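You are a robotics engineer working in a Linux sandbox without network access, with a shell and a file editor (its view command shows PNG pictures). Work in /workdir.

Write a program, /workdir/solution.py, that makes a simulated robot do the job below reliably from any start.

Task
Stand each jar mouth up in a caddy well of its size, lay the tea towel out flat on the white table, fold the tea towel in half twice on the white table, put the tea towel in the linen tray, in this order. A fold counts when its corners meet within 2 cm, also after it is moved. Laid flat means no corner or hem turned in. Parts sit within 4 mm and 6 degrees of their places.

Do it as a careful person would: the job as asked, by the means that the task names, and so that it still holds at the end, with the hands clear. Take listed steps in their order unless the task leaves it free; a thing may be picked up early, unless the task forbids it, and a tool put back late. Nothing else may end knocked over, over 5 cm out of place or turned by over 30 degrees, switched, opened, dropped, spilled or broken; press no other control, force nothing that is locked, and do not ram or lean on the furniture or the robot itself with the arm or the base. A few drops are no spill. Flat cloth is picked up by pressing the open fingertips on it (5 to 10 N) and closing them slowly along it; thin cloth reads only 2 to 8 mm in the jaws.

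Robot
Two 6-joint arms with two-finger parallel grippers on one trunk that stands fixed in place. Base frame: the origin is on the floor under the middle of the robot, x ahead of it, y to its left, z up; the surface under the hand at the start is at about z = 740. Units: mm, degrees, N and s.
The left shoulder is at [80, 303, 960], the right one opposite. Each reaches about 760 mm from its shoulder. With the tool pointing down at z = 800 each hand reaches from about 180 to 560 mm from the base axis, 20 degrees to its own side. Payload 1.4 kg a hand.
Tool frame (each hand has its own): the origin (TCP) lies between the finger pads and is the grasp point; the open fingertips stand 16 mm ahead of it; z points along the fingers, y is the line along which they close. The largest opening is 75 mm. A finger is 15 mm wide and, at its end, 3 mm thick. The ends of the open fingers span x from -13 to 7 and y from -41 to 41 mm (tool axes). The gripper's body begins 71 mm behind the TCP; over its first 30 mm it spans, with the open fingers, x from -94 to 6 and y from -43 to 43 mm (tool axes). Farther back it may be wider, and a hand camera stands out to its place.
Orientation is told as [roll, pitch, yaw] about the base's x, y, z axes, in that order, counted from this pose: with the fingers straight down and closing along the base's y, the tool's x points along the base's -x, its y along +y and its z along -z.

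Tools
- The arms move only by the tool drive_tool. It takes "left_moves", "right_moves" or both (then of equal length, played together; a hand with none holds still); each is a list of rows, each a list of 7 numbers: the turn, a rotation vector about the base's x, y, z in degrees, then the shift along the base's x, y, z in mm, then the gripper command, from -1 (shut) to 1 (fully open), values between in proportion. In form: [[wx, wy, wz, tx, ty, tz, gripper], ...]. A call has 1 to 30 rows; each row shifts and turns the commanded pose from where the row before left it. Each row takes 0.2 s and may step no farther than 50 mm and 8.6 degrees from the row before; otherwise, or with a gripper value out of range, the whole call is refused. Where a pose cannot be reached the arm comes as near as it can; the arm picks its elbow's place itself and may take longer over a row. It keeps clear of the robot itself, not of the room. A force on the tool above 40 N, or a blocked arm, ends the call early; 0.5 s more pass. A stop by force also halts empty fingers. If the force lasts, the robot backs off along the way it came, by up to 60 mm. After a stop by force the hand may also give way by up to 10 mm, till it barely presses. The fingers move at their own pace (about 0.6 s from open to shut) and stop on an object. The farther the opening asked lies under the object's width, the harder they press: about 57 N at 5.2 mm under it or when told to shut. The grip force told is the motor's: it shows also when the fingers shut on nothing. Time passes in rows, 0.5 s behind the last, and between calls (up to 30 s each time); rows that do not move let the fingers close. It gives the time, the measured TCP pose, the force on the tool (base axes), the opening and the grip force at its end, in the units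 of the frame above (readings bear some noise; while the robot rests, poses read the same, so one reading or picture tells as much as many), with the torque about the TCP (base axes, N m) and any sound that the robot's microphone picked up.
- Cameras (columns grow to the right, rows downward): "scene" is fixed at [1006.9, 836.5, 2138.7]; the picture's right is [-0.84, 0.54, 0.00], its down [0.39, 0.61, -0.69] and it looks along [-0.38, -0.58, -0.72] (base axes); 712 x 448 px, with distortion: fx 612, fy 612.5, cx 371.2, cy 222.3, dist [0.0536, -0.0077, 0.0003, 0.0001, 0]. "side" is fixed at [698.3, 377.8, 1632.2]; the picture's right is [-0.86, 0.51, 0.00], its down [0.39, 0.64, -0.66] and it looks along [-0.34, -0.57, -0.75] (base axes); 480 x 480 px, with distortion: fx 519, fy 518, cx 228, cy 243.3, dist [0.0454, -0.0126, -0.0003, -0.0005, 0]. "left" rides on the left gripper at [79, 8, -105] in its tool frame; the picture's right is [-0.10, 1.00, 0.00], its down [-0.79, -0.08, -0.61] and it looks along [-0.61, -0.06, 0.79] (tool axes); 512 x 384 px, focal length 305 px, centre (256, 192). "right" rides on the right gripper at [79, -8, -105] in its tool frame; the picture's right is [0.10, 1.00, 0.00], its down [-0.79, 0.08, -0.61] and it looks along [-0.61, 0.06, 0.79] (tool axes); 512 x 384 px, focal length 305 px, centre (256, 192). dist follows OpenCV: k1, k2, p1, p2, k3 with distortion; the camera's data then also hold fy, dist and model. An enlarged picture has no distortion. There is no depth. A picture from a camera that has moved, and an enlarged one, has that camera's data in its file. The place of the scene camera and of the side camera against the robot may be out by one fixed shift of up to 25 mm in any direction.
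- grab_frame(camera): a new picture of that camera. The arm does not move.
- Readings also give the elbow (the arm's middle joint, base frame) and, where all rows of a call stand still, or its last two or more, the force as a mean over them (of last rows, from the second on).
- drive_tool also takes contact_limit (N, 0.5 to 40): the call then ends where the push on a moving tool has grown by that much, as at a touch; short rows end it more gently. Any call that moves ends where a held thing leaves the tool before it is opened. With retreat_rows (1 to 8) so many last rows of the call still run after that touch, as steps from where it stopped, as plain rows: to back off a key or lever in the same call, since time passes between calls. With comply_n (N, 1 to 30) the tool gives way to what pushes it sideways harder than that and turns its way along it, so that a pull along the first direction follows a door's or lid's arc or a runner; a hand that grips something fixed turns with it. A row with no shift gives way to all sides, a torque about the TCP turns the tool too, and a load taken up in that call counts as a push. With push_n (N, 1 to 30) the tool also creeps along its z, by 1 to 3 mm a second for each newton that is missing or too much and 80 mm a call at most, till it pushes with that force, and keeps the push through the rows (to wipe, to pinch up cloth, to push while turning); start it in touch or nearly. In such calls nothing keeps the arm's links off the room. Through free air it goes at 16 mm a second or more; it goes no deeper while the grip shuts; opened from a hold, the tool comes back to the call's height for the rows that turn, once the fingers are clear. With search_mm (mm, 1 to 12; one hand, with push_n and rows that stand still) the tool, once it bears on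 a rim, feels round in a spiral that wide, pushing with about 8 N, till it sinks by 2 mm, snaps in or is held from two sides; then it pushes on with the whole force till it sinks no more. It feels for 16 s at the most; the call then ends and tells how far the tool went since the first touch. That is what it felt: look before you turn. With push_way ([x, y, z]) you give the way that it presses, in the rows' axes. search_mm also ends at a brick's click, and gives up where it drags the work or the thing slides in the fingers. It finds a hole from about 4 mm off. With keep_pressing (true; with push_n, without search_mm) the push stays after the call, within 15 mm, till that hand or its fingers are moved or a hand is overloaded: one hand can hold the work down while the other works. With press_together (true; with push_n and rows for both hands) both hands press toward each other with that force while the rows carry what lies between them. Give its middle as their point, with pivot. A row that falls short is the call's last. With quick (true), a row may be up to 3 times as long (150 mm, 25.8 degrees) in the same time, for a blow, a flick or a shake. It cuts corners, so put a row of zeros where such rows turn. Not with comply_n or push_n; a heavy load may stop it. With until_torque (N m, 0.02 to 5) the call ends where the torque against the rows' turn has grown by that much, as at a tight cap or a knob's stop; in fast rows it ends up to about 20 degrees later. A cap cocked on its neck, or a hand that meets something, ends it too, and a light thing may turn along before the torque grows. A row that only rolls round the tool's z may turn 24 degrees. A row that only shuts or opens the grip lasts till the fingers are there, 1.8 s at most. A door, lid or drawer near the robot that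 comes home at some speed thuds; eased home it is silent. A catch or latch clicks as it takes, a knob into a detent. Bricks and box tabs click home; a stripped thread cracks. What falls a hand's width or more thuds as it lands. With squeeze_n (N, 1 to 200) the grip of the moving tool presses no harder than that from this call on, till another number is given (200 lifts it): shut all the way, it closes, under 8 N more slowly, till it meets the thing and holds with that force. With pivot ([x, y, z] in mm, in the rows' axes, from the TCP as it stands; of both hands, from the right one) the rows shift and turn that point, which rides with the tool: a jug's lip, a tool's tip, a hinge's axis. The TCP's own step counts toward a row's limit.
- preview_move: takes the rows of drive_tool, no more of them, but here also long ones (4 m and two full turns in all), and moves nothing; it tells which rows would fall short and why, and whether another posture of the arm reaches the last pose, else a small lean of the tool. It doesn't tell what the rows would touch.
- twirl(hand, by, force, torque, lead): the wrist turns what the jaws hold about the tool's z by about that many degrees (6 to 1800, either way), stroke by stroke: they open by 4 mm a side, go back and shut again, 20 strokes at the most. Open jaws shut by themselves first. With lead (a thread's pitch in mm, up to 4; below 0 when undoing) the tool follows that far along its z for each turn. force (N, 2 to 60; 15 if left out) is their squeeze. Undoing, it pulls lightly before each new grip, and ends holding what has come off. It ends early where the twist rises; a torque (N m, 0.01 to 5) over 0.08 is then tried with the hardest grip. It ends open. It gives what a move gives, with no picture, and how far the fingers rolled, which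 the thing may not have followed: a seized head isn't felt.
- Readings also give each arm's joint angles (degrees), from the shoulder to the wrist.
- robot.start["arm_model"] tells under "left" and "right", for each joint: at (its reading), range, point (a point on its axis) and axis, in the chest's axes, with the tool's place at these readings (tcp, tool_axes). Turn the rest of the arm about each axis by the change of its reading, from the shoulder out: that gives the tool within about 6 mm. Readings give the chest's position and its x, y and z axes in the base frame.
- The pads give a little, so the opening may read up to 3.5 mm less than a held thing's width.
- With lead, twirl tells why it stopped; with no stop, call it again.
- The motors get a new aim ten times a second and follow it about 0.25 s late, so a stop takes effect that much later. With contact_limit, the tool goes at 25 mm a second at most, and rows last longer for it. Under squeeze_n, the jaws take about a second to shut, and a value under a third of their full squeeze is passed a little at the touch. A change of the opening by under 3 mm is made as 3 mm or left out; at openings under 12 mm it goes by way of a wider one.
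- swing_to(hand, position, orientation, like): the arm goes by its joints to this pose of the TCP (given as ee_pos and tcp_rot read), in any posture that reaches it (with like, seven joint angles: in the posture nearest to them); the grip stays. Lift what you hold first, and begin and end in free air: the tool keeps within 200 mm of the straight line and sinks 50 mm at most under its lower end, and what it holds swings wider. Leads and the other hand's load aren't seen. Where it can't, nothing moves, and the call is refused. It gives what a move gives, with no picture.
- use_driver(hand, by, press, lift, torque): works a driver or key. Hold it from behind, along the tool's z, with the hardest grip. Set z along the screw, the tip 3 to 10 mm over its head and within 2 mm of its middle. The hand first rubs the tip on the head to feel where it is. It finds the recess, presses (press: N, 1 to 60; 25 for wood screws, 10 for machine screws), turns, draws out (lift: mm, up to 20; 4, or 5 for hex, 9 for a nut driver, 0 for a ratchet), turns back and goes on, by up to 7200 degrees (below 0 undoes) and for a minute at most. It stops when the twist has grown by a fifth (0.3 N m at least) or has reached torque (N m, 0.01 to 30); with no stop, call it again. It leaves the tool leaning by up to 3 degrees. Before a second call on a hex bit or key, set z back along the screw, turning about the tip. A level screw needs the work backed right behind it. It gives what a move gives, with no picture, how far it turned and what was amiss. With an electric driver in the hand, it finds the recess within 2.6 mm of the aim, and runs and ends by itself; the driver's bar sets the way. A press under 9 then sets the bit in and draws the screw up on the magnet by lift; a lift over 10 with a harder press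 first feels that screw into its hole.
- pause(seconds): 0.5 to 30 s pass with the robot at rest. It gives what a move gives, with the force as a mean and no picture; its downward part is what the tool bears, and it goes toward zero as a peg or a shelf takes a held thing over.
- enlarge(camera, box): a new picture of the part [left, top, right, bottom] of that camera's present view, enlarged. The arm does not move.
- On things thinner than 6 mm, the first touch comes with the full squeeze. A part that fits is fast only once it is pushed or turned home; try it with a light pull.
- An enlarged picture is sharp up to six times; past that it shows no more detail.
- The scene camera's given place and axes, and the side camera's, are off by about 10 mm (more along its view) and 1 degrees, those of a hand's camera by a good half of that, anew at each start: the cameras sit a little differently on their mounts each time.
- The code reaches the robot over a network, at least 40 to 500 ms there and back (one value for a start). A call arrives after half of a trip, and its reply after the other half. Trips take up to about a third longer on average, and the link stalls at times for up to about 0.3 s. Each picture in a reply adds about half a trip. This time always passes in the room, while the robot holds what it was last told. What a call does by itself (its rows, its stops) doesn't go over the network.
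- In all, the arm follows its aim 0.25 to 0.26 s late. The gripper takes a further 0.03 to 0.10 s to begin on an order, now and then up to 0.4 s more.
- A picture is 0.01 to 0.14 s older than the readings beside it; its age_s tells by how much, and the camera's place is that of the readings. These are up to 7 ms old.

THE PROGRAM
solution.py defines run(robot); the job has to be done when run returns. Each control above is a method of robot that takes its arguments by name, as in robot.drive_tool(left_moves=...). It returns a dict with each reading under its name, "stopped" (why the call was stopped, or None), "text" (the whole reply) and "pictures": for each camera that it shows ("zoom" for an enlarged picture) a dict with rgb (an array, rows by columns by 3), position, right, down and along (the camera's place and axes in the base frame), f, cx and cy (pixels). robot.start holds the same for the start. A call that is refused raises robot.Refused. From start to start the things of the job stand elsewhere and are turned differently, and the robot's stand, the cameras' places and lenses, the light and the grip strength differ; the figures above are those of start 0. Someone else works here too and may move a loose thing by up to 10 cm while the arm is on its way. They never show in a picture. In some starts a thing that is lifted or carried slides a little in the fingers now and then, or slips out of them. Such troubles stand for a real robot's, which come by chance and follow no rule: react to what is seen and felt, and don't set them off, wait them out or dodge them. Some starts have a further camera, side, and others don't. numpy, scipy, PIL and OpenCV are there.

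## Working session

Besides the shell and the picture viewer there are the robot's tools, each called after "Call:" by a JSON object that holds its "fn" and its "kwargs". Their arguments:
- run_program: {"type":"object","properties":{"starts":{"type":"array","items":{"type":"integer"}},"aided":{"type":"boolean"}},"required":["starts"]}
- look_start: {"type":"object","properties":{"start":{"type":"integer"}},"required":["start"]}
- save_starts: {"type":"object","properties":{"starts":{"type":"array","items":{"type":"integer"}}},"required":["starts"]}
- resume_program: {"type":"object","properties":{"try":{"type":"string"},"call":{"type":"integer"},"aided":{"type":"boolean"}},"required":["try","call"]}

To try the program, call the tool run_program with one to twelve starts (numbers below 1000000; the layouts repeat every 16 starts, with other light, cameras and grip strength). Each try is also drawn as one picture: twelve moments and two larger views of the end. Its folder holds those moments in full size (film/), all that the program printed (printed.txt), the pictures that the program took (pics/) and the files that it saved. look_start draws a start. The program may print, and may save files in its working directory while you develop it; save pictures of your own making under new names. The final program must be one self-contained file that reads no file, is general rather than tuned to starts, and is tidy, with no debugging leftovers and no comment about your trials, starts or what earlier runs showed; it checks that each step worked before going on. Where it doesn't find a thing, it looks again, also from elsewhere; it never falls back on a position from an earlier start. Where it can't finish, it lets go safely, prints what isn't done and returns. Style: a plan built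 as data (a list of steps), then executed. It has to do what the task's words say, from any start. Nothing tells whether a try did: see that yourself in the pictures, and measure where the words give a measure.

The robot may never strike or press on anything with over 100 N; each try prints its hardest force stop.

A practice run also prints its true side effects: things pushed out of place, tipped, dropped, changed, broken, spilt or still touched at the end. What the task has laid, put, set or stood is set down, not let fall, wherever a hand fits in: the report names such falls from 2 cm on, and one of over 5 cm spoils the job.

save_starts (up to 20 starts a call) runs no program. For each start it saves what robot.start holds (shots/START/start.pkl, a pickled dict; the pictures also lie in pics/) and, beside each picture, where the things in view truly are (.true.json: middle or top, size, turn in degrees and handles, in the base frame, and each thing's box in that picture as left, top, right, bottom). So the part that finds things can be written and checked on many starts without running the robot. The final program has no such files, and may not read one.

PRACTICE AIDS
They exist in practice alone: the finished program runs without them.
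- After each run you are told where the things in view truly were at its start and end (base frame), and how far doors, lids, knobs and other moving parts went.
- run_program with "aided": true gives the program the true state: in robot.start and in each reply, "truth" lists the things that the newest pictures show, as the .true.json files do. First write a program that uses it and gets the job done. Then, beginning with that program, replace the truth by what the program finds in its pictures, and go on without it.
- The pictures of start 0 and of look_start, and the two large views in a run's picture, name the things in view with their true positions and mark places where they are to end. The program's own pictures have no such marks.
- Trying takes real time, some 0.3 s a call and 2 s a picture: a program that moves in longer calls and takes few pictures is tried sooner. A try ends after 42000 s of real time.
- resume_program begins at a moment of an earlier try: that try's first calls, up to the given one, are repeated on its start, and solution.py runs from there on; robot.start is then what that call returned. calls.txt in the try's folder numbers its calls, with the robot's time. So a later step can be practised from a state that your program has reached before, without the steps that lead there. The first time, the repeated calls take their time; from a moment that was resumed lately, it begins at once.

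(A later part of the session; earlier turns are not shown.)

```bash
cd /workdir; bash dev/o.sh 008 "2 7 11 12 13 14" "twist_to\|^  \|Traceback\|SAVED\|END\|lookout\|picked" 130
```

```text
== 2
[49 112s] PLAN small [610.93 176.79 740. ] 0 left [ 25. -12.61 6.54] 16.650934149601134
[52 131s] measure_jar (([-1.2, -1. , -6.8]), 0.52)
[63 146s] measure_jar (([ 2.5, -1.3, 1.4]), 0.51)
[69 158s] measure_caddy (([-1.2, -0.9, -2.5]), 0.64)
[78 176s] measure_jar (([-2.6, 0.3, 1. ]), 0.31)
[78 176s] ENTER 0 [-0.31 3.99 0. ] True
[86 193s] measure_jar (([ 1.6, -0.2, -0.6]), 0.36)
[86 193s] ENTER 1 [-0. 0. 0.] True
[87 197s] SEAT True
[91 202s] RELEASED (([ 0., 0., -24.]), 0, [387.0, 339.0], 91.0)
[91 202s] PLAN large [710.18 231.04 740. ] 2 left [45. -6.05 40.04] 14.63081427228249
[93 207s] measure_jar (([-3.9, 0.4, -7.7]), 0.33)
[99 216s] measure_jar (([ 0. , -0.8, 1.2]), 0.37)
[106 232s] measure_caddy (([-0.9, -3.7, -2.3]), 0.65)
[117 253s] measure_jar (([-1.6, -1.1, -0.7]), 0.38)
[117 253s] ENTER 0 [ 1.62 -3.66 0. ] True
[126 272s] measure_jar (([-4.3, -2.8, -0.7]), 0.37)
[126 272s] ENTER 1 [0. 0. 0.] True
[127 276s] SEAT True
[131 282s] RELEASED (([ 1., 0., -24.]), 0, [388.0, 338.0], 93.0)
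[131 282s] PLAN large [370.18 168.79 740. ] 3 left [ -5. -22.93 1.75] 13.579709723749874
[144 305s] measure_caddy (([-0.7, -4.7, 1. ]), 0.58)
[154 331s] ENTER 0 [-3.21 -2.39 0. ] False
[159 338s] measure_caddy (([-0.6, -5.6, 0.7]), 0.57)
[168 356s] ENTER 1 [-0. -0. 0.] True
[169 360s] SEAT True
[173 367s] RELEASED (([ -1., 1., -24.]), 0, [388.0, 338.0], 93.0)
[173 367s] PLAN small [280.68 153.79 740. ] 1 left [ 10. -65.53 7.11] 15.549963376653327
[175 372s] measure_jar (([6.4, 2.1, 0.7]), 0.06)
sol.Trouble: a small jar is not where it should be

== 7
[48 93s] PLAN large [332.79 56.34 740. ] 3 left [ 20. -41.77 18.64] 17.0
[51 110s] measure_jar (([-2.5, 0.3, 1.2]), 0.53)
[60 125s] measure_caddy (([-0.8, 0.4, -0.8]), 0.63)
[61 125s] measure_jar (([ 3.3, 0.9, -0.3]), 0.49)
[71 142s] measure_jar (([ 1.2, 1.1, -0.3]), 0.32)
[71 142s] ENTER 0 [-2.8 -2.86 0. ] True
[80 163s] ENTER 1 [ 0. -0. 0.] False
[86 170s] measure_caddy (([-3. , -5.9, 0.2]), 0.64)
[95 186s] measure_jar (([-1.8, -0.1, 0.8]), 0.33)
[95 186s] ENTER 2 [ 0. -0. 0.] True
[96 189s] SEAT True
[100 194s] RELEASED (([ -1., -1., -24.]), 0, [354.0, 378.0], -68.0)
[100 194s] PLAN small [261.29 154.34 740. ] 0 left [-20. -35.89 37.57] 13.842226746071848
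[102 198s] measure_jar (([-2.6, -0.4, 1.5]), 0.52)
[114 216s] measure_caddy (([-8.2, -3. , 1. ]), 0.65)
[115 216s] measure_jar (([ 3. , 2. , -2.9]), 0.5)
[122 230s] ENTER 0 [0.61 3.95 0. ] True
[134 254s] ENTER 1 [-0. 0. 0.] False
[139 260s] measure_caddy (([-10.5, 2.9, 0.7]), 0.63)
[146 273s] measure_jar (([ 2.6, 2.3, -0.2]), 0.52)
[146 273s] ENTER 2 [ 0. -0. 0.] True
[147 276s] SEAT True
[151 281s] RELEASED (([ 0., -2., -24.]), 0, [351.0, 384.0], -71.0)
[151 281s] PLAN small [435.29 240.09 740. ] 1 left [ 5. -9.07 47.92] 15.328945973080222
[153 284s] measure_jar (([ 2.4, -2.3, 0.3]), 0.05)
sol.Trouble: a small jar is not where it should be

== 11
[66 120s] PLAN large [487.34 564.36 740. ] 3 left [40. 39.74 39.71] 15.564745568671837
[69 138s] measure_jar (([1.9, 2. , 0.5]), 0.32)
[78 150s] measure_caddy (([0.9, 2.4, 2.1]), 0.59)
[90 168s] measure_jar (([-1.8, -1.5, -0.2]), 0.34)
[90 168s] ENTER 0 [2.76 2.9 0. ] True
[92 171s] measure_jar (([2.4, 1.3, 1.1]), 0.39)
[99 183s] measure_jar (([-4.8, -3.6, -1.4]), 0.34)
[99 183s] ENTER 1 [-0. -0. 0.] True
[100 186s] SEAT True
[104 191s] RELEASED (([ 1., -0., -24.]), 0, [422.0, 714.0], -102.0)
[104 191s] PLAN small [594.59 581.61 740. ] 0 left [35. 27.78 58.73] 15.952802448803402
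[117 210s] measure_caddy (([3.1, 1.2, 3.2]), 0.55)
[118 210s] measure_jar (([1.8, 1.8, 0.5]), 0.46)
[127 226s] measure_jar (([-2.5, -4.3, 0. ]), 0.32)
[127 226s] ENTER 0 [-3.19 -2.41 0. ] True
[129 228s] measure_jar (([ 1.3, 2.8, -0.2]), 0.45)
[138 249s] ENTER 1 [0. 0. 0.] False
[144 255s] measure_caddy (([2.5, 8.5, 4.3]), 0.54)
[153 271s] measure_jar (([-1. , -2.6, 0.2]), 0.31)
[153 271s] ENTER 2 [0. 0. 0.] True
[154 273s] SEAT True
[158 278s] RELEASED (([ 1., 0., -24.]), 0, [421.0, 717.0], -104.0)
[158 278s] PLAN small [389.09 358.61 740. ] 1 left [20. 10.1 4.42] 15.596322929622847
[160 282s] measure_jar (([ 4.4, 2.2, -1.3]), 0.51)
[173 299s] measure_caddy (([-0. , 3.3, 1.9]), 0.69)
[183 316s] measure_jar (([-1.2, 0. , 0.1]), 0.38)
[183 316s] ENTER 0 [ 3.63 -1.69 0. ] True
[192 337s] ENTER 1 [0. 0. 0.] False
[198 345s] measure_caddy (([-1.5, -2.6, 3.2]), 0.68)
[208 363s] measure_jar (([ 0.1, -0. , 0.3]), 0.37)
[208 363s] ENTER 2 [0. 0. 0.] True
[209 366s] SEAT True
[213 370s] RELEASED (([ -1., -1., -24.]), 0, [420.0, 710.0], -104.0)
[213 370s] PLAN large [341.59 555.86 740. ] 2 left [30. 42.26 13.92] 15.44974051191273
[215 374s] measure_jar (([1.2, 2.8, 2.2]), 0.46)
[228 389s] measure_caddy (([-2.4, -5.9, 0.9]), 0.63)
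[238 406s] measure_jar (([ 0.5, 0.7, -0.2]), 0.35)
[238 406s] ENTER 0 [ 3.81 -1.22 0. ] True
[247 428s] ENTER 1 [-0. -0. 0.] False
[253 436s] measure_caddy (([-3.1, -8.9, 1.6]), 0.63)
[263 454s] measure_jar (([ 0.2, 0.5, -0. ]), 0.36)
[263 454s] ENTER 2 [-0. 0. 0.] True
[264 456s] SEAT True
[268 461s] RELEASED (([ -0., 0., -24.]), 0, [418.0, 707.0], -106.0)
== 12
[49 96s] PLAN small [240.68 313.8 740. ] 1 left [-20. 52.37 -54.26] 10.498165728909289
[52 115s] measure_jar (([-2.2, 2.4, -0.1]), 0.7)
[61 132s] measure_caddy (([-3.6, 1. , -0.3]), 0.72)
[71 149s] measure_jar (([1.3, 0. , 2.8]), 0.54)
[71 149s] ENTER 0 [-0.04 4. 0. ] True
[79 163s] ENTER 1 [ 0. -0. 0.] True
[80 166s] SEAT True
[84 171s] RELEASED (([ 0., -1., -24.]), 0, [447.0, 395.0], 128.0)
[84 171s] PLAN small [348.18 236.8 740. ] 0 left [ 20. -52.37 20.22] 15.938663596942808
[86 175s] measure_jar (([-3.8, 0.6, 0. ]), 0.65)
[98 195s] measure_caddy (([-8. , 2.2, -1.2]), 0.68)
[108 212s] measure_jar (([ 0.6, -0.6, -0.3]), 0.37)
[108 212s] ENTER 0 [1.48 3.72 0. ] True
[116 227s] measure_jar (([ 0.5, -0.3, -0.2]), 0.35)
[116 227s] ENTER 1 [0. 0. 0.] True
[117 230s] SEAT True
[121 235s] RELEASED (([ -0., 0., -24.]), 0, [444.0, 399.0], 130.0)
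[121 235s] PLAN large [210.68 229.55 740. ] 3 left [-20. -1.06 -8.03] 12.08533906263114
[123 239s] measure_jar (([-3.6, 2.1, 1.5]), 0.66)
[131 251s] measure_caddy (([-7.3, -0.8, -0.3]), 0.7)
[142 275s] ENTER 0 [-2.37 3.22 0. ] False
[147 282s] measure_caddy (([-7.8, -0.3, -0.5]), 0.7)
[156 298s] ENTER 1 [0. 0. 0.] True
[157 301s] SEAT True
[161 306s] RELEASED (([ 0., -1., -24.]), 0, [444.0, 400.0], 129.0)
[161 306s] PLAN large [589.43 136.55 740. ] 2 left [ 25. -17.16 13.96] 16.11097619903241
[163 310s] measure_jar (([-2.5, -0.1, -4.5]), 0.41)
[173 327s] measure_caddy (([-7.4, 0.6, -1. ]), 0.66)
[184 345s] measure_jar (([-1.1, 0. , 0.3]), 0.38)
[184 345s] ENTER 0 [-1.88 -3.53 0. ] True
[186 348s] measure_jar (([-2.9, -0.6, 0.3]), 0.54)
[193 360s] measure_jar (([ 2.7, 1. , -0.3]), 0.39)
[193 360s] ENTER 1 [0. 0. 0.] True
[194 363s] SEAT True
[198 368s] RELEASED (([ -1., -1., -24.]), 0, [444.0, 400.0], 129.0)
== 13
[52 92s] PLAN large [422.49 -50.92 740. ] 3 right [35. 34.49 4.04] 15.762281878288261
[55 108s] measure_jar (([-5.2, 1. , 0.4]), 0.42)
[65 123s] measure_caddy (([ 2. , 3.2, -2.7]), 0.69)
[80 146s] ENTER 0 [ 2.68 -2.97 0. ] True
[91 164s] ENTER 1 [ 0. -0. 0.] True
[92 167s] SEAT True
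[96 172s] RELEASED (([ -0., -0., -24.]), 0, [606.0, -63.0], -146.0)
[96 172s] PLAN small [ 531.49 -209.92 740. ] 0 right [30. 18.82 32.36] 16.26287726946957
[98 175s] measure_jar (([-5.4, 1.2, -5.1]), 0.52)
[102 180s] measure_jar (([ 2.3, -0.1, 0.7]), 0.4)
[109 190s] measure_caddy (([-6.1, -1.1, -2.6]), 0.67)
[121 208s] ENTER 0 [ 1.55 -3.69 0. ] True
[129 222s] measure_jar (([1.6, 1.6, 0.2]), 0.39)
[129 222s] ENTER 1 [-0. 0. 0.] True
[130 225s] SEAT True
[134 230s] RELEASED (([ 2., 1., -24.]), 0, [606.0, -62.0], -144.0)
[134 230s] PLAN large [ 255.74 -252.67 740. ] 2 left [ 55. -126.5 -20.28] 11.777527044330593
[137 242s] measure_jar (([0.1, 0.3, 0.6]), 0.24)
sol.Trouble: a large jar is not where it should be

== 14
[48 95s] PLAN large [304.95 101.68 740. ] 3 left [ 20. -62.99 7.57] 16.64908073240571
[51 113s] measure_jar (([ 2.7, -3.5, 1.5]), 0.47)
[61 131s] measure_caddy (([-0.7, 3.6, -1.8]), 0.66)
[74 151s] ENTER 0 [ 2. -3.47 0. ] True
[76 154s] measure_jar (([ 2.7, 0.3, -0. ]), 0.54)
[82 165s] ENTER 1 [-0. 0. 0.] True
[83 168s] SEAT True
[87 175s] RELEASED (([ -1., 0., -24.]), 0, [444.0, 364.0], -97.0)
[87 175s] PLAN small [308.7 220.68 740. ] 0 left [ 20. -57.69 49.1 ] 16.02522425668253
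[89 179s] measure_jar (([ 3.5, -4.1, -0.5]), 0.62)
[102 200s] measure_caddy (([-1.2, 0.3, 0.7]), 0.64)
[112 217s] ENTER 0 [-1.13 -3.84 0. ] True
[121 240s] ENTER 1 [ 0. -0. 0.] False
[126 246s] measure_caddy (([-0.8, -0.6, 1.1]), 0.63)
[134 261s] measure_jar (([ 2.6, -0.4, 0.3]), 0.4)
[134 261s] ENTER 2 [-0. -0. 0.] True
[135 264s] SEAT True
sol.Trouble: a move fell short: left hand out of reach, approached as far as the arm can
```

```bash
cd /workdir && bash dev/o.sh 008 "2 7 11 12 14" zzz 130 | grep -B4 "ENTER.*False" | grep -v "^--" | sed 's/twist_to//; s/[()]//g; s/\.0//g; s/\.,/,/g'; echo; bash dev/o.sh 008 "12 13" zzz 130 | grep -v measure | grep -B2 "ENTER.*True\|SEAT" | grep -v "^--" | sed 's/twist_to//; s/[()]//g; s/\.0//g; s/\.,/,/g' | head -40
```

```text
[151 319s]  [-5, -7, 2.], [-6, 3, 1.], 15, [388, 338], 93, [-0.5, -0.4, 6.7]
[152 323s]  [ 0, -3, -2.], [-2, -3, -1.], 2, [388, 338], 93, [ 0.6, 2.3, 18.2]
[153 327s]  [ 0, -5, -1.], [-2, -4, 0.], 2, [388, 338], 93, [ 1.9, 0.9, 12.1]
[154 331s]  [-0, -3, -2.], [-1, -2, -1.], 3, [388, 338], 93, [-0.5, -1.1, 11.8]
[154 331s] ENTER 0 [-3.21 -2.39 0. ] False
[77 152s]  [-2, 1, -5.], [ 4, -3, -6.], 14, [357, 376], -69, [-4.2, 0.2, 2. ]
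[78 156s]  [-2, -1, -1.], [1, 4, 0.], 3, [357, 376], -69, [-0.4, -1.4, 8.2]
[79 160s]  [-2, 0, -1.], [1, 6, 1.], 3, [357, 376], -69, [-5.1, -3.3, 6.9]
[80 163s]  [-1, -1, -1.], [2, 5, 0.], 3, [357, 376], -69, [0.3, 0.3, 7.4]
[80 163s] ENTER 1 [ 0. -0. 0.] False
[131 243s]  [-1, -1, -4.], [-4, -1, -4.], 15, [353, 381], -70, [0.8, 0.6, 4.9]
[132 247s]  [ 0, -1, -3.], [ 0, -6, 0.], 2, [353, 381], -70, [ 4. , 4.9, 15.1]
[133 250s]  [-0, -1, -2.], [ 1, -6, 0.], 1, [352, 381], -70, [ 4.1, 4.5, 12.1]
[134 254s]  [-2, 0, -3.], [-1, -5, 0.], 2, [352, 381], -70, [3.3, 2. , 9. ]
[134 254s] ENTER 1 [-0. 0. 0.] False
[135 238s]  [ 2, -6, -0.], [ 2, 6, -3.], 16, [421, 710], -100, [-0.3, -0.3, 3.2]
[136 241s]  [ 4, -1, 0.], [8, 3, 0.], 2, [422, 712], -101, [-1.5, -4.7, 14. ]
[137 245s]  [8, 8, 1.], [11, -1, 0.], 1, [422, 718], -104, [0.5, 2.5, 4.7]
[138 249s]  [6, 9, 0.], [9, 0, 0.], 2, [422, 718], -104, [-3.3, -5.5, 5.3]
[138 249s] ENTER 1 [0. 0. 0.] False
[189 326s]  [-1, 1, -1.], [ 1, -1, -4.], 14, [420, 711], -104, [1.9, 2.2, 2.7]
[190 330s]  [0, 1, 0.], [1, 7, 0.], 1, [420, 711], -104, [-3.8, -5.2, 4.8]
[191 334s]  [-1, 2, 1.], [1, 8, 0.], 1, [420, 711], -104, [2.9, 4. , 4.2]
[192 337s]  [2, 2, 1.], [2, 8, 0.], 2, [420, 711], -104, [2.4, 4.4, 4.3]
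[192 337s] ENTER 1 [0. 0. 0.] False
[244 417s]  [-2, -1, -2.], [ 3, -6, -5.], 14, [419, 708], -105, [1.9, 3.4, 1. ]
[245 420s]  [0, 1, 1.], [3, 6, 0.], 1, [419, 708], -105, [-1.5, -2.1, 5.1]
[246 424s]  [0, 3, 2.], [3, 7, 0.], 1, [419, 708], -105, [2.2, 2.5, 3.7]
[247 428s]  [3, 3, 2.], [ 4, 8, -1.], 2, [419, 708], -105, [1.4, 4.8, 2. ]
[247 428s] ENTER 1 [-0. -0. 0.] False
[139 264s]  [-3, -0, 0.], [-2, 11, -1.], 14, [444, 399], 130, [-2.5, -1.6, 3.9]
[140 268s]  [-2, 1, -5.], [-2, 2, -5.], 1, [444, 399], 130, [-0.7, -1. , 4.3]
[141 272s]  [-2, 0, -6.], [-2, 1, -5.], 1, [444, 399], 130, [-1.7, -0.1, 3.8]
[142 275s]  [-2, 1, -5.], [-2, 2, -5.], 1, [444, 399], 130, [-2.5, -1.5, 5.5]
[142 275s] ENTER 0 [-2.37 3.22 0. ] False
[118 228s]  [ 5, -1, -2.], [-1, 1, -3.], 16, [444, 364], -97, [ 1.2, -0.3, 3.2]
[119 232s]  [ 5, -2, -2.], [ 5, -4, 0.], 2, [444, 364], -97, [-6.4, -2.5, 15.6]
[120 236s]  [ 7, -2, -2.], [ 7, -4, 0.], 1, [444, 364], -97, [-6.2, 0. , 14.4]
[121 240s]  [ 7, -0, -2.], [ 7, -2, -1.], 3, [444, 364], -97, [-5.4, -3.8, 14.4]
[121 240s] ENTER 1 [ 0. -0. 0.] False

[69 145s]  [ -3, 1, -11.], [-7, -4, -8.], 14, [449, 398], 128, [-2.7, 0.1, -1.1]
[70 149s]  [ -4, 0, -16.], [ -1, 0, -12.], 1, [449, 398], 128, [-4.1, -1.3, 0. ]
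[71 149s] ENTER 0 [-04 4. 0. ] True
[77 160s]  [-3, -2, -9.], [ -5, -4, -10.], 14, [447, 396], 128, [-2.7, 0.5, 0.2]
[78 163s]  [ -4, -4, -17.], [ 0, -3, -16.], 0, [447, 396], 128, [-4.6, -0.4, 0.1]
[79 163s] ENTER 1 [ 0. -0. 0.] True
[80 166s]  [ -4, -4, -25.], [ -1, -1, -24.], 1, [447, 395], 128, [-4.1, 0.4, 0.3]
[80 166s] SEAT True
[106 208s]  [ 1, 2, -9.], [ -1, 7, -10.], 14, [445, 399], 129, [ 1. , -0.7, 2.1]
[107 212s]  [ -2, 3, -21.], [ -1, 0, -22.], 1, [445, 399], 130, [ 4.3, 1.5, -1. ]
[108 212s] ENTER 0 [1.48 3.72 0. ] True
[114 223s]  [-1, 2, -9.], [ -1, 5, -10.], 14, [444, 399], 130, [ 0.7, -1.5, 0.3]
[115 227s]  [ -3, 3, -20.], [ -0, 0, -21.], 0, [444, 399], 130, [ 2.5, 1.9, -1.6]
[116 227s] ENTER 1 [0. 0. 0.] True
[117 230s]  [ -3, 4, -24.], [ -0, 0, -24.], 1, [444, 399], 130, [1.2, 0.7, 4.7]
[117 230s] SEAT True
[154 294s]  [ -1, -1, -10.], [ 0, 10, -12.], 14, [444, 399], 130, [-3.3, -1.5, -1. ]
[155 298s]  [ 0, 0, -20.], [ 1, -0, -20.], 1, [444, 400], 129, [-3.8, -1.1, -0.9]
[156 298s] ENTER 1 [0. 0. 0.] True
[157 301s]  [ -1, -0, -24.], [ 0, -1, -24.], 0, [444, 400], 129, [-1. , -0.2, 2.3]
[157 301s] SEAT True
[182 341s]  [ -4, 0, -11.], [ 8, -6, -13.], 15, [444, 399], 129, [-4.7, 0.8, -1. ]
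[183 345s]  [ -2, -2, -18.], [ -0, -2, -21.], 1, [444, 399], 129, [ 3.6, 1.1, -2. ]
[184 345s] ENTER 0 [-1.88 -3.53 0. ] True
[191 357s]  [-3, -0, -9.], [ -2, 9, -13.], 14, [444, 400], 129, [-1.4, -2.7, 0.4]
[192 360s]  [ -5, 1, -19.], [ -1, 0, -22.], 0, [444, 400], 129, [ 3.4, 2.1, -1.9]
[193 360s] ENTER 1 [0. 0. 0.] True
[194 363s]  [ -3, 2, -22.], [ -0, 0, -23.], 1, [444, 400], 129, [-2.4, 0.3, 7.7]
[194 363s] SEAT True
[78 142s]  [ -5, -2, -16.], [ 1, -9, -17.], 13, [607, -59], -145, [ 0.1, 1.6, -1.7]
[79 146s]  [ -3, -5, -24.], [ 1, -0, -23.], 1, [607, -61], -146, [ 3.9, 2.4, -1.2]
[80 146s] ENTER 0 [ 2.68 -2.97 0. ] True
[89 160s]  [ -5, -5, -17.], [ 3, -7, -17.], 13, [606, -63], -146, [5.7, 2.2, 1.3]
[90 164s]  [ -6, -6, -24.], [ 1, 1, -23.], 2, [606, -63], -146, [4.7, 1.9, 0.1]
[91 164s] ENTER 1 [ 0. -0. 0.] True
[92 167s]  [ -6, -7, -25.], [ -0, -0, -24.], 0, [606, -63], -146, [3.3, 1.6, 0.9]
[92 167s] SEAT True
[119 204s]  [ -1, -2, -11.], [ -3, 4, -12.], 14, [606, -63], -146, [1.9, 0.8, 2.8]
[120 208s]  [ -3, -2, -21.], [ -1, -1, -21.], 1, [606, -63], -146, [-0.3, -0.5, 0.7]
[121 208s] ENTER 0 [ 1.55 -3.69 0. ] True
```

```bash
cd /workdir/dev && python3 - <<'E'
import lg,numpy as np
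for run,a,b in (('008_start2',(284,156),(242,240)),('008_start7',(442,229),(374,244))):
    L=lg.load(run,False); last=None
    for i,(n,k,r) in enumerate(L):
        for x in r.get('truth') or []:
            if 'small' in x['name']:
                c=np.array(x['centre'][:2])
                if np.linalg.norm(c-a)<3: last=(i,r.get('time'),r.get('left_ee_pos'))
                if np.linalg.norm(c-b)<3 and last: print(run,'last old',last,'first new',i,r.get('time'),r.get('left_ee_pos')); last=None
L=lg.load('008_start14',False)
for n,k,r in L[135:138]: print(n,np.round(k.get('left_moves',[]),1).tolist()[:6],r.get('left_joint angles'),[ (q,r[q]) for q in r if 'reach' in q])
E
python3 - <<'E'
import sys; sys.path.insert(0,'/workdir/dev')
import lg,cv2
from mont import mont
ims=[]
for run,i in (('008_start13',137),('008_start2',175),('008_start2',93),('008_start11',69),('008_start11',269),('008_start12',198)):
    ims.append(list(lg.load(run)[i][2]['pictures'].values())[0]['rgb'][...,::-1])
mont(ims,3,'/workdir/view/a.png',384)
E
```

```text
008_start2 last old (173, None, None) first new 174 371.7 [283.0, 150.2, 850.9]
008_start7 last old (151, None, None) first new 152 284.5 [444.1, 228.4, 852.7]
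drive_tool [[-3.0, 0.9, 1.8, 0.4, 1.1, -3.5, -0.3], [-1.7, 1.4, 2.1, 0.9, 1.4, -0.9, -0.3], [0.5, -2.3, 0.6, 10.5, 3.4, -1.2, -0.3], [-0.0, 1.9, -4.2, -13.2, -3.2, -7.9, -0.3], [0.1, -0.1, -2.9, 0.1, 0.1, -1.0, -0.3], [0.2, -0.1, -2.9, 0.1, 0.1, -1.7, -0.3]] [-17.2, 12.6, 0.0, 135.1, 16.5, 97.0, 29.4] []
drive_tool [[0.0, 0.2, -0.1, 1.0, 1.1, 3.9, -0.3], [0.0, 0.0, 0.0, 0.0, 0.0, 0.0, -0.3], [0.0, 0.0, 0.0, 0.0, 0.0, 0.0, -0.3], [0.0, 0.0, 0.0, 0.0, 0.0, 0.0, -0.3]] [-17.2, 12.6, 0.0, 135.1, 16.6, 97.0, 29.6] []
drive_tool [[0.0, 0.0, 0.0, 0.0, 0.0, 0.0, 0.5], [0.0, 0.0, 0.0, 0.0, 0.0, 0.0, 0.5]] [-17.0, 12.4, 0.0, 135.0, 16.7, 96.9, 29.6] [('left hand out of reach, approached as far as the arm can', "row 1 (row 1: the arm can't take that pose from this posture; short by 0.0 mm and 4.0 degrees)")]Traceback (most recent call last):
  File "<stdin>", line 6, in <module>
IndexError: list index out of range
```

View /workdir/view/a.png

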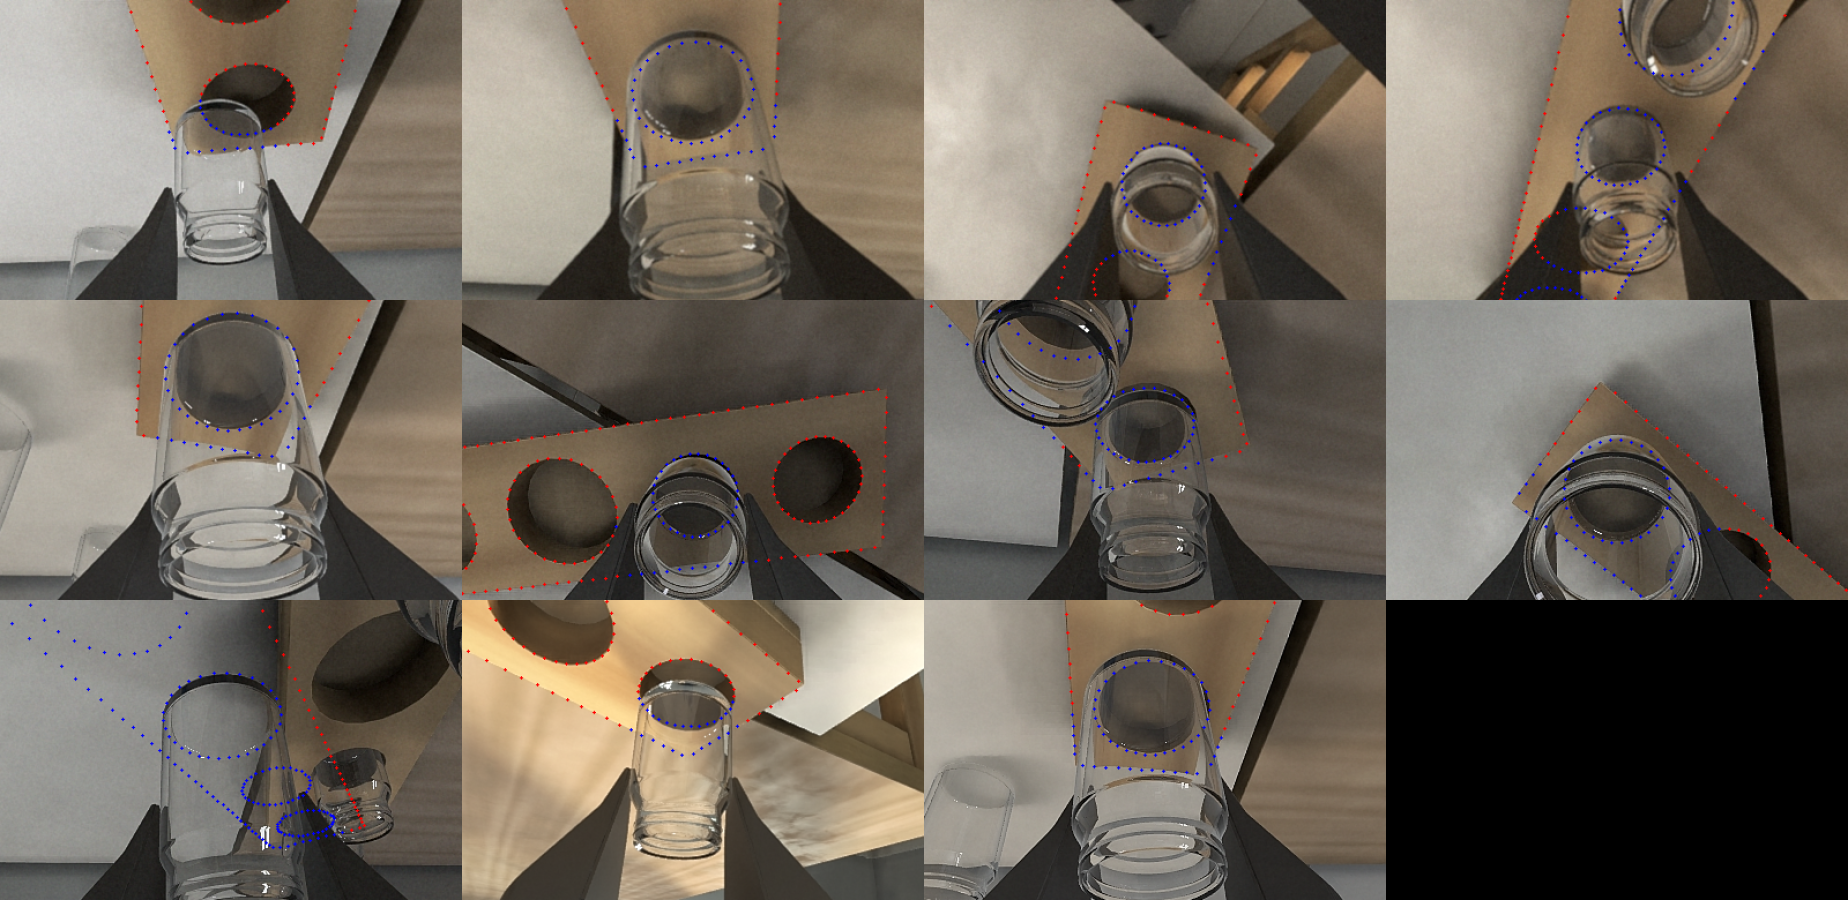

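```bash
cd /workdir/dev && python3 - <<'E'
import lg,cv2,numpy as np
from mont import mont
from sol import *
L=lg.load('008_start14',False); a=Arm('left',L[0][2]); P,T=a.forward(a.read)
for i,(n,k,r) in enumerate(L):
    for m in k.get('left_moves',[]): P=P+m[3:6]; T=from_rotvec(np.array(m[:3])*DEG)@T
    if i>=133 and 'left_ee_pos' in r:
        a.take(r); print(i,n,r['time'],(a.inverse(P,T)-a.read)/DEG,r['left_width'])
print(L[137][2]['text'][-600:] if 'truth' not in L[137][2]['text'] else [l[:200] for l in L[137][2]['text'].split('\n') if not l.startswith(('left_','right_','chest','truth'))])
ims=[]
for run,i in (('008_start13',137),('008_start2',175),('008_start2',93),('008_start11',69),('008_start11',268),('008_start12',198)):
    ims.append(list(lg.load(run)[i][2]['pictures'].values())[0]['rgb'][...,::-1])
mont(ims,3,'/workdir/view/a.png',384)
E
```

```text
133 drive_tool 261.1 [-0.51  0.19 -0.49  1.18 -1.08 -0.74] 40.9
135 drive_tool 264.2 [ 0.26  1.48  1.63 -0.07 -0.87 -0.83] 40.9
136 drive_tool 265.7 [ 0.37  1.15  0.89  1.13 -0.83 -0.44] 40.9
137 drive_tool 268.1 [ 0.6   1.22  1.1   0.95 -1.   -0.43] 58.0
138 swing_to 269.0 [ 0.6   1.22  1.1   0.95 -1.   -0.43] 58.0
s far as the arm can: row 1 (row 1: the arm can't take that pose from this posture; short by 0.0 mm and 4.0 degrees)
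right_ee_pos: [155.8, -439.0, 1044.1]
right_tcp_rot: [-0.4, -26.8, -54.5]
right_ft_force: [0.0, -0.1, -0.5]
right_mean force: [0.14, 0.14, 0.03]
right_torque: [-0.01, 0.03, 0.01]
right_width: 75.0
right_grip_force: 0.0
right_joint angles: [-55.3, -34.9, 0.0, 114.8, 73.3, 90.0, -0.7]
right_elbow: [-15.1, -192.0, 1177.1]
left joints allow a turn about the tool's z of: [160.0, -90.0]
chest position: [-0.1, -0.1, 960.1]
chest axes: [[1.0, 0.0, 0.0], [0.0, 1.0, 0.0], [0.0, 0.0, 1.0]]
```

View /workdir/view/a.png

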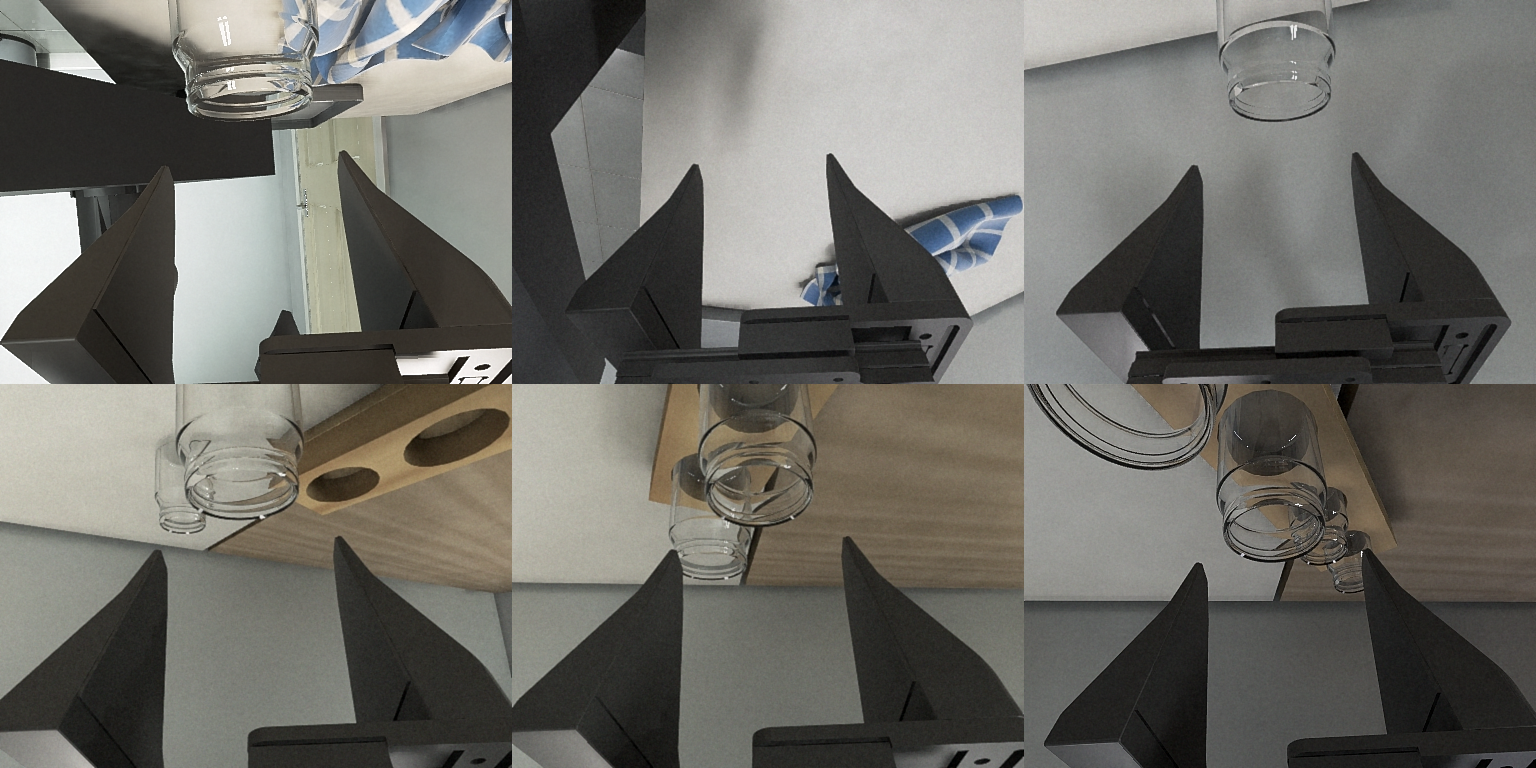

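```bash
cd /workdir && python3 - <<'E'
def sub(p,*pairs):
    p='/workdir/src/'+p; s=open(p).read()
    for a,b in pairs:
        assert s.count(a)==1,(p,a,s.count(a)); s=s.replace(a,b)
    open(p,'w').write(s)
open('/workdir/dev/ed.py','w').write('''def sub(p,*pairs):
    p='/workdir/src/'+p if not p.startswith('/') else p; s=open(p).read()
    for a,b in pairs:
        assert s.count(a)==1,(p,a,s.count(a)); s=s.replace(a,b)
    open(p,'w').write(s)
def between(p,start,end,new):
    """replace from `start` up to (not including) `end` (None: to the end)"""
    p='/workdir/src/'+p if not p.startswith('/') else p; s=open(p).read()
    assert s.count(start)==1,(p,start,s.count(start)); i=s.index(start); j=s.index(end,i+1) if end else len(s)
    open(p,'w').write(s[:i]+new+s[j:])
''')
import sys; sys.path.insert(0,'/workdir/dev'); from ed import *
sub('20_rig.py',('''                for arm in parts:
                    self.resync(arm)
                raise Trouble(f"a move fell short: {fault}")
''','''                for arm in parts:
                    self.resync(arm)
                if reply["stopped"] or max(abs(arm.read - s[-1]).max() for arm, s in series.items()) > 5 * DEG:
                    raise Trouble(f"a move fell short: {fault}")
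                break
'''),('''                break
        return reply
''','''                break
'''))
sub('43_close.py',('''def measure_jar(view, kind, foot, axes, spreads):
    """A jar's foot and axes from a close view, and how clearly its outline shows there."""''','''def measure_jar(view, kind, foot, axes, spreads, lowest=0.0):
    """A jar's foot and axes from a close view of it above some height, and how clearly it shows."""'''),
('''        edges = abs(edge_profiles(''','''        shown = np.isfinite(sample(shade, view.project(points))) & (points[:, 2] > lowest)
        if shown.sum() < 15:
            return foot, axes, 0.0
        points, across = points[shown], across[shown]
        edges = abs(edge_profiles('''))
sub('42_jars_see.py',("score *= table.outside(grid.points) < 0","score *= table.outside(grid.points) < 100"))
sub('40_find.py',('''def find_table(views, caddy):
    """The white table is the bright oblong that the caddy stands on or at."""
    def slope(colours):
        slopes = np.array(np.gradient(blur(np.log(colours[..., 1:].mean(axis=2) + 20), 0.8))[::-1])
        return slopes / (np.hypot(*slopes) + 0.04)

    grid = Grid(caddy.middle, 1150, 8)
    slopes = grid.merge(views, TABLE_Z, slope)
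''','''def edge_directions(shade):
    slopes = np.array(np.gradient(blur(shade, 0.8))[::-1])
    return slopes / (np.hypot(*slopes) + 0.04)


def find_moved_caddy(views, caddy):
    """The score and place of the best match of the caddy's edges near where it was."""
    grid, best = Grid(caddy.middle, 300, 3), (-np.inf, None)
    slopes = grid.merge(views, CADDY_TOP, lambda colours: edge_directions(np.log(colours + 20) @ [2, 0, -1.2]))
    for turn in np.arange(-45, 46, 1.5) * DEG:
        points, normals, _ = Landmark.caddy(caddy.place + [0, 0, turn]).edges
        pattern = np.zeros((111, 111, 2), np.float32)
        columns, rows = np.rint(grid.to_cells(points)).astype(int).T - 45
        pattern[rows, columns] = -normals[:, :2] / len(points)
        _, peak, _, cell = cv2.minMaxLoc(cv2.matchTemplate(np.float32(np.dstack(slopes)), pattern, cv2.TM_CCORR))
        best = max(best, (peak, [*grid.to_room(np.add(cell, 55)), caddy.place[2] + turn]))
    return best


def find_table(views, caddy):
    """The white table is the bright oblong that the caddy stands on or at."""
    grid = Grid(caddy.middle, 1150, 8)
    slopes = grid.merge(views, TABLE_Z, lambda colours: edge_directions(np.log(colours[..., 1:].mean(axis=2) + 20)))
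'''))
sub('35_calib.py',('''    def to_room(self, points):
''','''    @property
    def edges(self):
        """The points of all outlines, their normals and the colour mix that shows each best."""
        return (np.vstack([self.to_room(outline.points) for outline in self.outlines]),
                np.vstack([outline.normals for outline in self.outlines]) @ self.axes.T,
                np.vstack([[outline.mix] * len(outline.points) for outline in self.outlines]))

    def to_room(self, points):
'''))
between('43_close.py','def caddy_edges','def measure_caddy','')
sub('43_close.py',('caddy_edges(caddy)','caddy.edges'))
sub('62_jar_move.py',('caddy_edges(self.room.caddy)','self.room.caddy.edges'),
('''        foot, axes, clarity = measure_jar(self.station.look(self.camera), self.kind, foot, axes, spreads)
        if clarity < 0.3:''','''        lowest = CADDY_TOP * (self.room.caddy.outside(foot) < 0)
        foot, axes, clarity = measure_jar(self.station.look(self.camera), self.kind, foot, axes, spreads, lowest)
        if clarity < 0.27:'''),
('''        if abs(self.arm.width - 2 * self.kind.radius + 1.5) > 4:
''','''        if not self.is_held:
'''),
('''    def holding(self, foot''','''    @property
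    def is_held(self):
        return abs(self.arm.width - 2 * self.kind.radius + 1.5) < 4

    @property
    def mouth(self):
        return at_height(well_foot(self.room.caddy, self.plan.well), CADDY_TOP)

    def holding(self, foot'''),
('''        start = np.append(self.foot[:2], self.plan.pick_yaw + wrap(bearing(np.cross(arm.pose[1][:, 1], UP)) - self.plan.pick_yaw))
        direct = np.linspace(start, np.append(goal[:2], self.plan.place_yaw), 4)
''','''        present_yaw = arm.joints[0] + wrap(bearing(np.cross(arm.pose[1][:, 1], UP)) - arm.joints[0])
        direct = np.linspace([*self.foot[:2], present_yaw], [*goal[:2], yaw], 4)
'''),("def carry(self, goal):","def carry(self, goal, yaw):"),
("feet = at_height(self.plan.goal, CARRY_Z)","feet = at_height(self.mouth, CARRY_Z)"),("0.05 * norm(feet - self.plan.goal)","0.05 * norm(feet - self.mouth)"))
between('62_jar_move.py','    def sight_well','    def twist_to','''    def find_well(self):
        """Where the mouth of the well lies for this arm; follows the caddy if it has moved."""
        room = self.room
        for _ in range(3):
            self.carry(self.lookout(), self.plan.place_yaw)
            self.check_grip()
            view, mouth = self.station.look(self.camera), self.mouth
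            jars = [Jar(self.kind, self.foot) if jar is self.jar else jar for jar in room.jars]
            change, clarity = measure_caddy(view, room.caddy, jars, mouth, [7, 7, 2, 0.25 * DEG, 0.25 * DEG, 2 * DEG])
            if clarity > 0.42:
                middle = mouth + change[:3] + turn_about(2, change[5]) @ (room.caddy.middle - mouth)
                room.move_caddy([*middle[:2], room.caddy.place[2] + change[5]])
                return mouth + change[:3]
            locate_caddy(self.station, [self.rig.other(self.arm)], [view])
            self.station.park(self.rig.other(self.arm))
        raise Trouble("the well is not in sight")

''')
between('62_jar_move.py','        self.move(self.holding(mouth - 7 * way',None,'''        self.move(self.holding(mouth - 5.5 * way + 13 * UP, yaw, tilt), 0.5, within=2.5)
        dipped, at_wall, sunk = (mouth + step * way - depth * UP for step, depth in ((-3, 6), (7, 9), (3, 15)))
        self.move(self.holding(dipped, yaw, tilt), speed=0.15)
        self.twist_to(dipped, at_wall, (tilt, tilt), 1)
        if self.foot[2] > mouth[2] - 6:
            self.twist_to(at_wall, at_wall + 6 * way - 2 * UP, (tilt, tilt), 1)
        self.twist_to(at_wall, sunk, (tilt, upright), 2)
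        if -9.5 < self.foot[2] - mouth[2] < -3.5:
            self.twist_to(sunk + 5 * np.cross(way, UP), sunk - 9 * way - 5 * np.cross(way, UP), (upright, upright), 2)
        self.check_grip()
        return self.foot[2] < mouth[2] - 9.5

    def seat(self, mouth):
        """Lowers the jar to the floor of the well that it has entered; tells whether it got there."""
        floor = mouth[2] - CADDY_TOP + WELL_FLOOR
        for depth in (3, 8):
            self.twist_to(self.foot, at_height((self.foot + mouth) / 2, floor - depth), np.zeros((2, 3)), 1)
            if self.foot[2] < floor + 4:
                return True
        return False

    def release(self):
        """Lets go of the jar, lifts the hand and returns where the jar is seen to stand upright."""
        arm, foot = self.arm, self.foot
        self.rig.follow({arm: [arm.joints]})
        self.foot_in_tool = None
        self.rig.set_jaws({arm: jar_opening(self.kind, 9)})
        position, tool = arm.pose
        self.move(arm.inverse(position + JAR_HOVER * UP, tool), rest=2)
        return self.sight_jar(foot, np.eye(3), [3, 3, 3, 0, 0, 0])[0]

    def set_down(self, foot, yaw):
        self.carry(foot, yaw)
        self.move(self.holding(at_height(foot, TABLE_Z + 6), yaw), within=3)
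        self.move(self.holding(at_height(foot, TABLE_Z - 5), yaw), speed=0.15, rest=2)
        self.jar.foot = at_height(self.foot, TABLE_Z)
        self.release()

    def insert(self):
        for _ in range(5):
            mouth = self.find_well()
            self.carry(mouth, self.plan.place_yaw)
            if self.enter(mouth) and self.seat(mouth):
                self.jar.foot = well_foot(self.room.caddy, self.plan.well)
                if abs(self.release()[2] - mouth[2] + CADDY_TOP - WELL_FLOOR) > 10:
                    raise Trouble(f"the {self.kind.name} jar does not stand on its well's floor")
                self.jar.well = self.plan.well
                return
            self.twist_to(self.foot, at_height(self.foot, CARRY_Z), np.zeros((2, 3)), 1)
        raise Trouble(f"the {self.kind.name} jar does not go into its well")

    def run(self):
        self.pick()
        try:
            if self.plan.well is None:
                self.set_down(self.plan.goal, self.plan.place_yaw)
            else:
                self.insert()
        except Trouble:
            if self.foot_in_tool is not None and self.is_held:
                self.set_down(self.jar.foot, self.plan.pick_yaw)
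            elif self.foot_in_tool is not None:
                self.jar.foot = at_height(self.foot, TABLE_Z)
            raise


def stand_jars(station):
    """Puts the jars into their wells one by one, and looks for them anew after any trouble."""
    room, troubles = station.room, []
    for _ in range(16):
        if sum(jar.well is not None for jar in room.jars) == len(WELL_PLACES):
            return
        try:
            JarMove(station, JarPlanner(station).next_transfer()).run()
        except Trouble as trouble:
            troubles.append(trouble)
            if len(troubles) == 7:
                break
            station.let_go()
            look_for_jars(station)
    raise Trouble(f"not all jars are in their wells: {troubles[-1] if troubles else 'they are out of reach'}")


''')
sub('45_room.py',('''    def from_towel(self''','''    def move_caddy(self, place):
        self.caddy.place[:] = place
        for jar in self.jars:
            if jar.well is not None:
                jar.foot = well_foot(self.caddy, jar.well)

    def from_towel(self'''))
sub('50_station.py',('''    def look(self, camera, around=None):''','''    def let_go(self, *arms):
        """Opens hands and lifts those that are low off whatever is under them."""
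        for arm in arms or self.arms:
            if arm.opening < FULL_OPENING:
                self.rig.set_jaws({arm: min(max(arm.width + 18, 45), FULL_OPENING)})
            position, tool = arm.pose
            path = arm.inverse(np.linspace(position, at_height(position, SAFE_HEIGHT + 45), 12), tool)
            path = path[np.minimum.accumulate(arm.slack(path)) > min(arm.slack(arm.joints), 0) - 2 * DEG]
            if position[2] < SAFE_HEIGHT + 35:
                self.rig.follow({arm: path}, speed=0.4)
            arm.opening = FULL_OPENING

    def look(self, camera, around=None):'''))
sub('55_survey.py',('''def survey(station):
    views = calibrate_on_table(station, calibrate_on_caddy(station))
    locate_tray(station, views)
    locate_jars(station, views)
    return views
''','''def locate_caddy(station, arms, views=()):
    """Finds the caddy again near where it was, with the fixed cameras and those of some arms."""
    caddy = station.room.caddy
    around = surroundings(caddy.corners, 90)
    views = [*views, *station.watch(around), *station.overlook(arms, around)]
    clarity, place = find_moved_caddy(views, caddy)
    if clarity > 0.12:
        station.room.move_caddy(place)


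def look_for_jars(station):
    """Looks for the loose jars around where they were, then all over the table."""
    room = station.room
    near = np.array([jar.foot + step for jar in room.jars if jar.well is None for step in square_steps(100, 100)])
    views = []
    for points in [near] * bool(len(near)) + [table_points(room.table)] * 2:
        views += station.overlook(station.arms * 2, points)
        locate_jars(station, views)
        if len(room.jars) == len(WELL_PLACES):
            return


def survey(station):
    views = calibrate_on_table(station, calibrate_on_caddy(station))
    locate_tray(station, views)
    locate_jars(station, views)
    if len(station.room.jars) < len(WELL_PLACES):
        look_for_jars(station)
'''))
E
python3 build.py && cat > dev/t20.py <<'E'
import lg,sol,pickle,numpy as np,time
from sol import *
for n in (2,7,11,13):
    st,known=pickle.load(open(f'/workdir/runs/008_start{n}/survey.pk','rb'))
    V=lg.logviews(f'008_start{n}',st); c=st.room.caddy
    fixed=[v for v in V.values() if not v.camera.arm][::2][:2]; hand=[v for i,v in V.items() if v.camera.arm and v.shows(c.middle)]
    for vs in (fixed,fixed[:1],hand[:1],hand[-1:],fixed+hand[-1:]):
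        t=time.time(); s,p=find_moved_caddy(vs,Landmark.caddy(c.place+[70,-60,.3])); print(n,len(vs),round(s,2),(np.array(p)-c.place)/[1,1,DEG],round(time.time()-t,1),end=' | ')
    print()
E
cd dev; python3 t20.py
```

```text
1864 lines
2 2 0.66 [1.   0.   0.69] 0.4 | 2 1 0.62 [1.   0.   0.69] 0.4 | 2 1 0.54 [-2.   -3.    0.69] 0.4 | 2 1 0.44 [-2.   -6.    0.69] 0.4 | 2 3 0.61 [1.   0.   0.69] 0.5 | 
7 2 0.71 [1.   0.   0.69] 0.4 | 7 1 0.63 [ 1.    0.   -0.81] 0.4 | 7 1 0.49 [ 1.   -3.    0.69] 0.4 | 7 1 0.26 [-11.     6.    -0.81] 0.4 | 7 3 0.64 [-2.    0.   -0.81] 0.4 | 
11 2 0.7 [ 1.    0.   -0.81] 0.5 | 11 1 0.65 [ 1.    0.   -0.81] 0.5 | 11 1 0.11 [-65.    27.    21.69] 0.4 | 11 1 0.19 [ -2.   -12.    -3.81] 0.4 | 11 3 0.64 [-2.    0.    0.69] 0.5 | 
13 2 0.5 [1.   6.   0.69] 0.4 | 13 1 0.48 [1.   6.   0.69] 0.4 | 13 1 0.4 [1.   3.   0.69] 0.4 | 13 1 0.26 [-8.   -0.    2.19] 0.4 | 13 3 0.46 [1.   6.   0.69] 0.4 | 
```

```bash
cd /workdir && sed -i 's/if clarity > 0.12:/if clarity > 0.18:/' src/55_survey.py
ls runs/005_start2 runs/005_start2/pics runs/004_start2/pics | head -80; cat runs/005_start2/out.txt | cut -c1-220 | head -30
```

```text
runs/004_start2/pics:
000_left.json
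000_left.png
000_right.json
000_right.png
000_scene.json
000_scene.png
000_side.json
000_side.png
004_left.json
004_left.png
006_left.json
006_left.png
016_left.json
016_left.png
017_zoom.json
017_zoom.png
020_left.json
020_left.png
021_zoom.json
021_zoom.png
023_left.json
023_left.png
024_side.json
024_side.png

runs/005_start2:
calls.txt
film
film.png
log.pkl
out.txt
pics
printed.txt
solution.py

runs/005_start2/pics:
000_left.json
000_left.png
000_right.json
000_right.png
000_scene.json
000_scene.png
000_side.json
000_side.png
004_left.json
004_left.png
006_left.json
006_left.png
009_left.json
009_left.png
012_left.json
012_left.png
015_left.json
015_left.png
016_scene.json
016_scene.png
017_side.json
017_side.png
019_right.json
019_right.png
024_right.json
024_right.png
026_scene.json
026_scene.png
[[ 509.    8.  741.]
 [ 428. -138.  760.]
 [ 465.  -54.  798.]
 [ 590.   75.  741.]]
t3/9 right [ 284.3 -300.   992.1] -> [284.3, -300.5, 993.0] [2.3, 0.9, 1.4] 74.9 0.1
t6/19 left [562.8  95.6 867.4] -> [552.5, 95.1, 867.5] [-4.6, 2.4, -0.4] 49.0 0.1
t8/25 left [563.1  95.5 787.4] -> [562.1, 91.0, 797.0] [0.5, -0.6, 1.2] 49.0 0.1
t11/36 left [563.2  95.4 742.4] -> [567.4, 88.6, 762.0] [-0.6, 0.0, 3.5] 49.0 0.1
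   tip [569.6  87.9 744.7]
jaws t17 left [570.7, 87.7, 762.3] [-2.9, 0.0, 3.6] 3.1 7.6 None
t22/173 left [ 500.5  -41.  1205.7] -> [502.2, -40.4, 1182.3] [-0.4, -0.1, -0.9] 2.9 7.1
[[ 491.  -17.  880.]
 [ 581.  -20.  768.]
 [ 485.  -67.  911.]
 [ 538.  -41. 1152.]]
t27/209 right [ 284.7 -170.3 1107.8] -> [282.5, -170.4, 1108.5] [0.4, -0.4, 2.2] 74.9 0.3
[[ 493.  -12.  882.]
 [ 579.  -32.  769.]
 [ 487.  -56.  912.]
 [ 539.  -41. 1153.]]
t30/222 left [ 479.7 -202.1 1105.9] -> [473.9, -196.7, 1094.2] [-3.4, 3.9, -2.7] 2.9 7.4
t32/235 left [ 482.5 -103.4  883.7] -> [481.3, -108.8, 889.8] [-3.1, 3.2, -0.5] 2.9 7.6
t34/250 left [484.5  68.  792.4] -> [478.2, 67.2, 781.0] [3.5, -1.8, -0.9] 2.9 8.0
[[ 456. -108.  754.]
 [ 528.  -26.  741.]
 [ 498. -194.  741.]
 [ 486.   62.  741.]]
```

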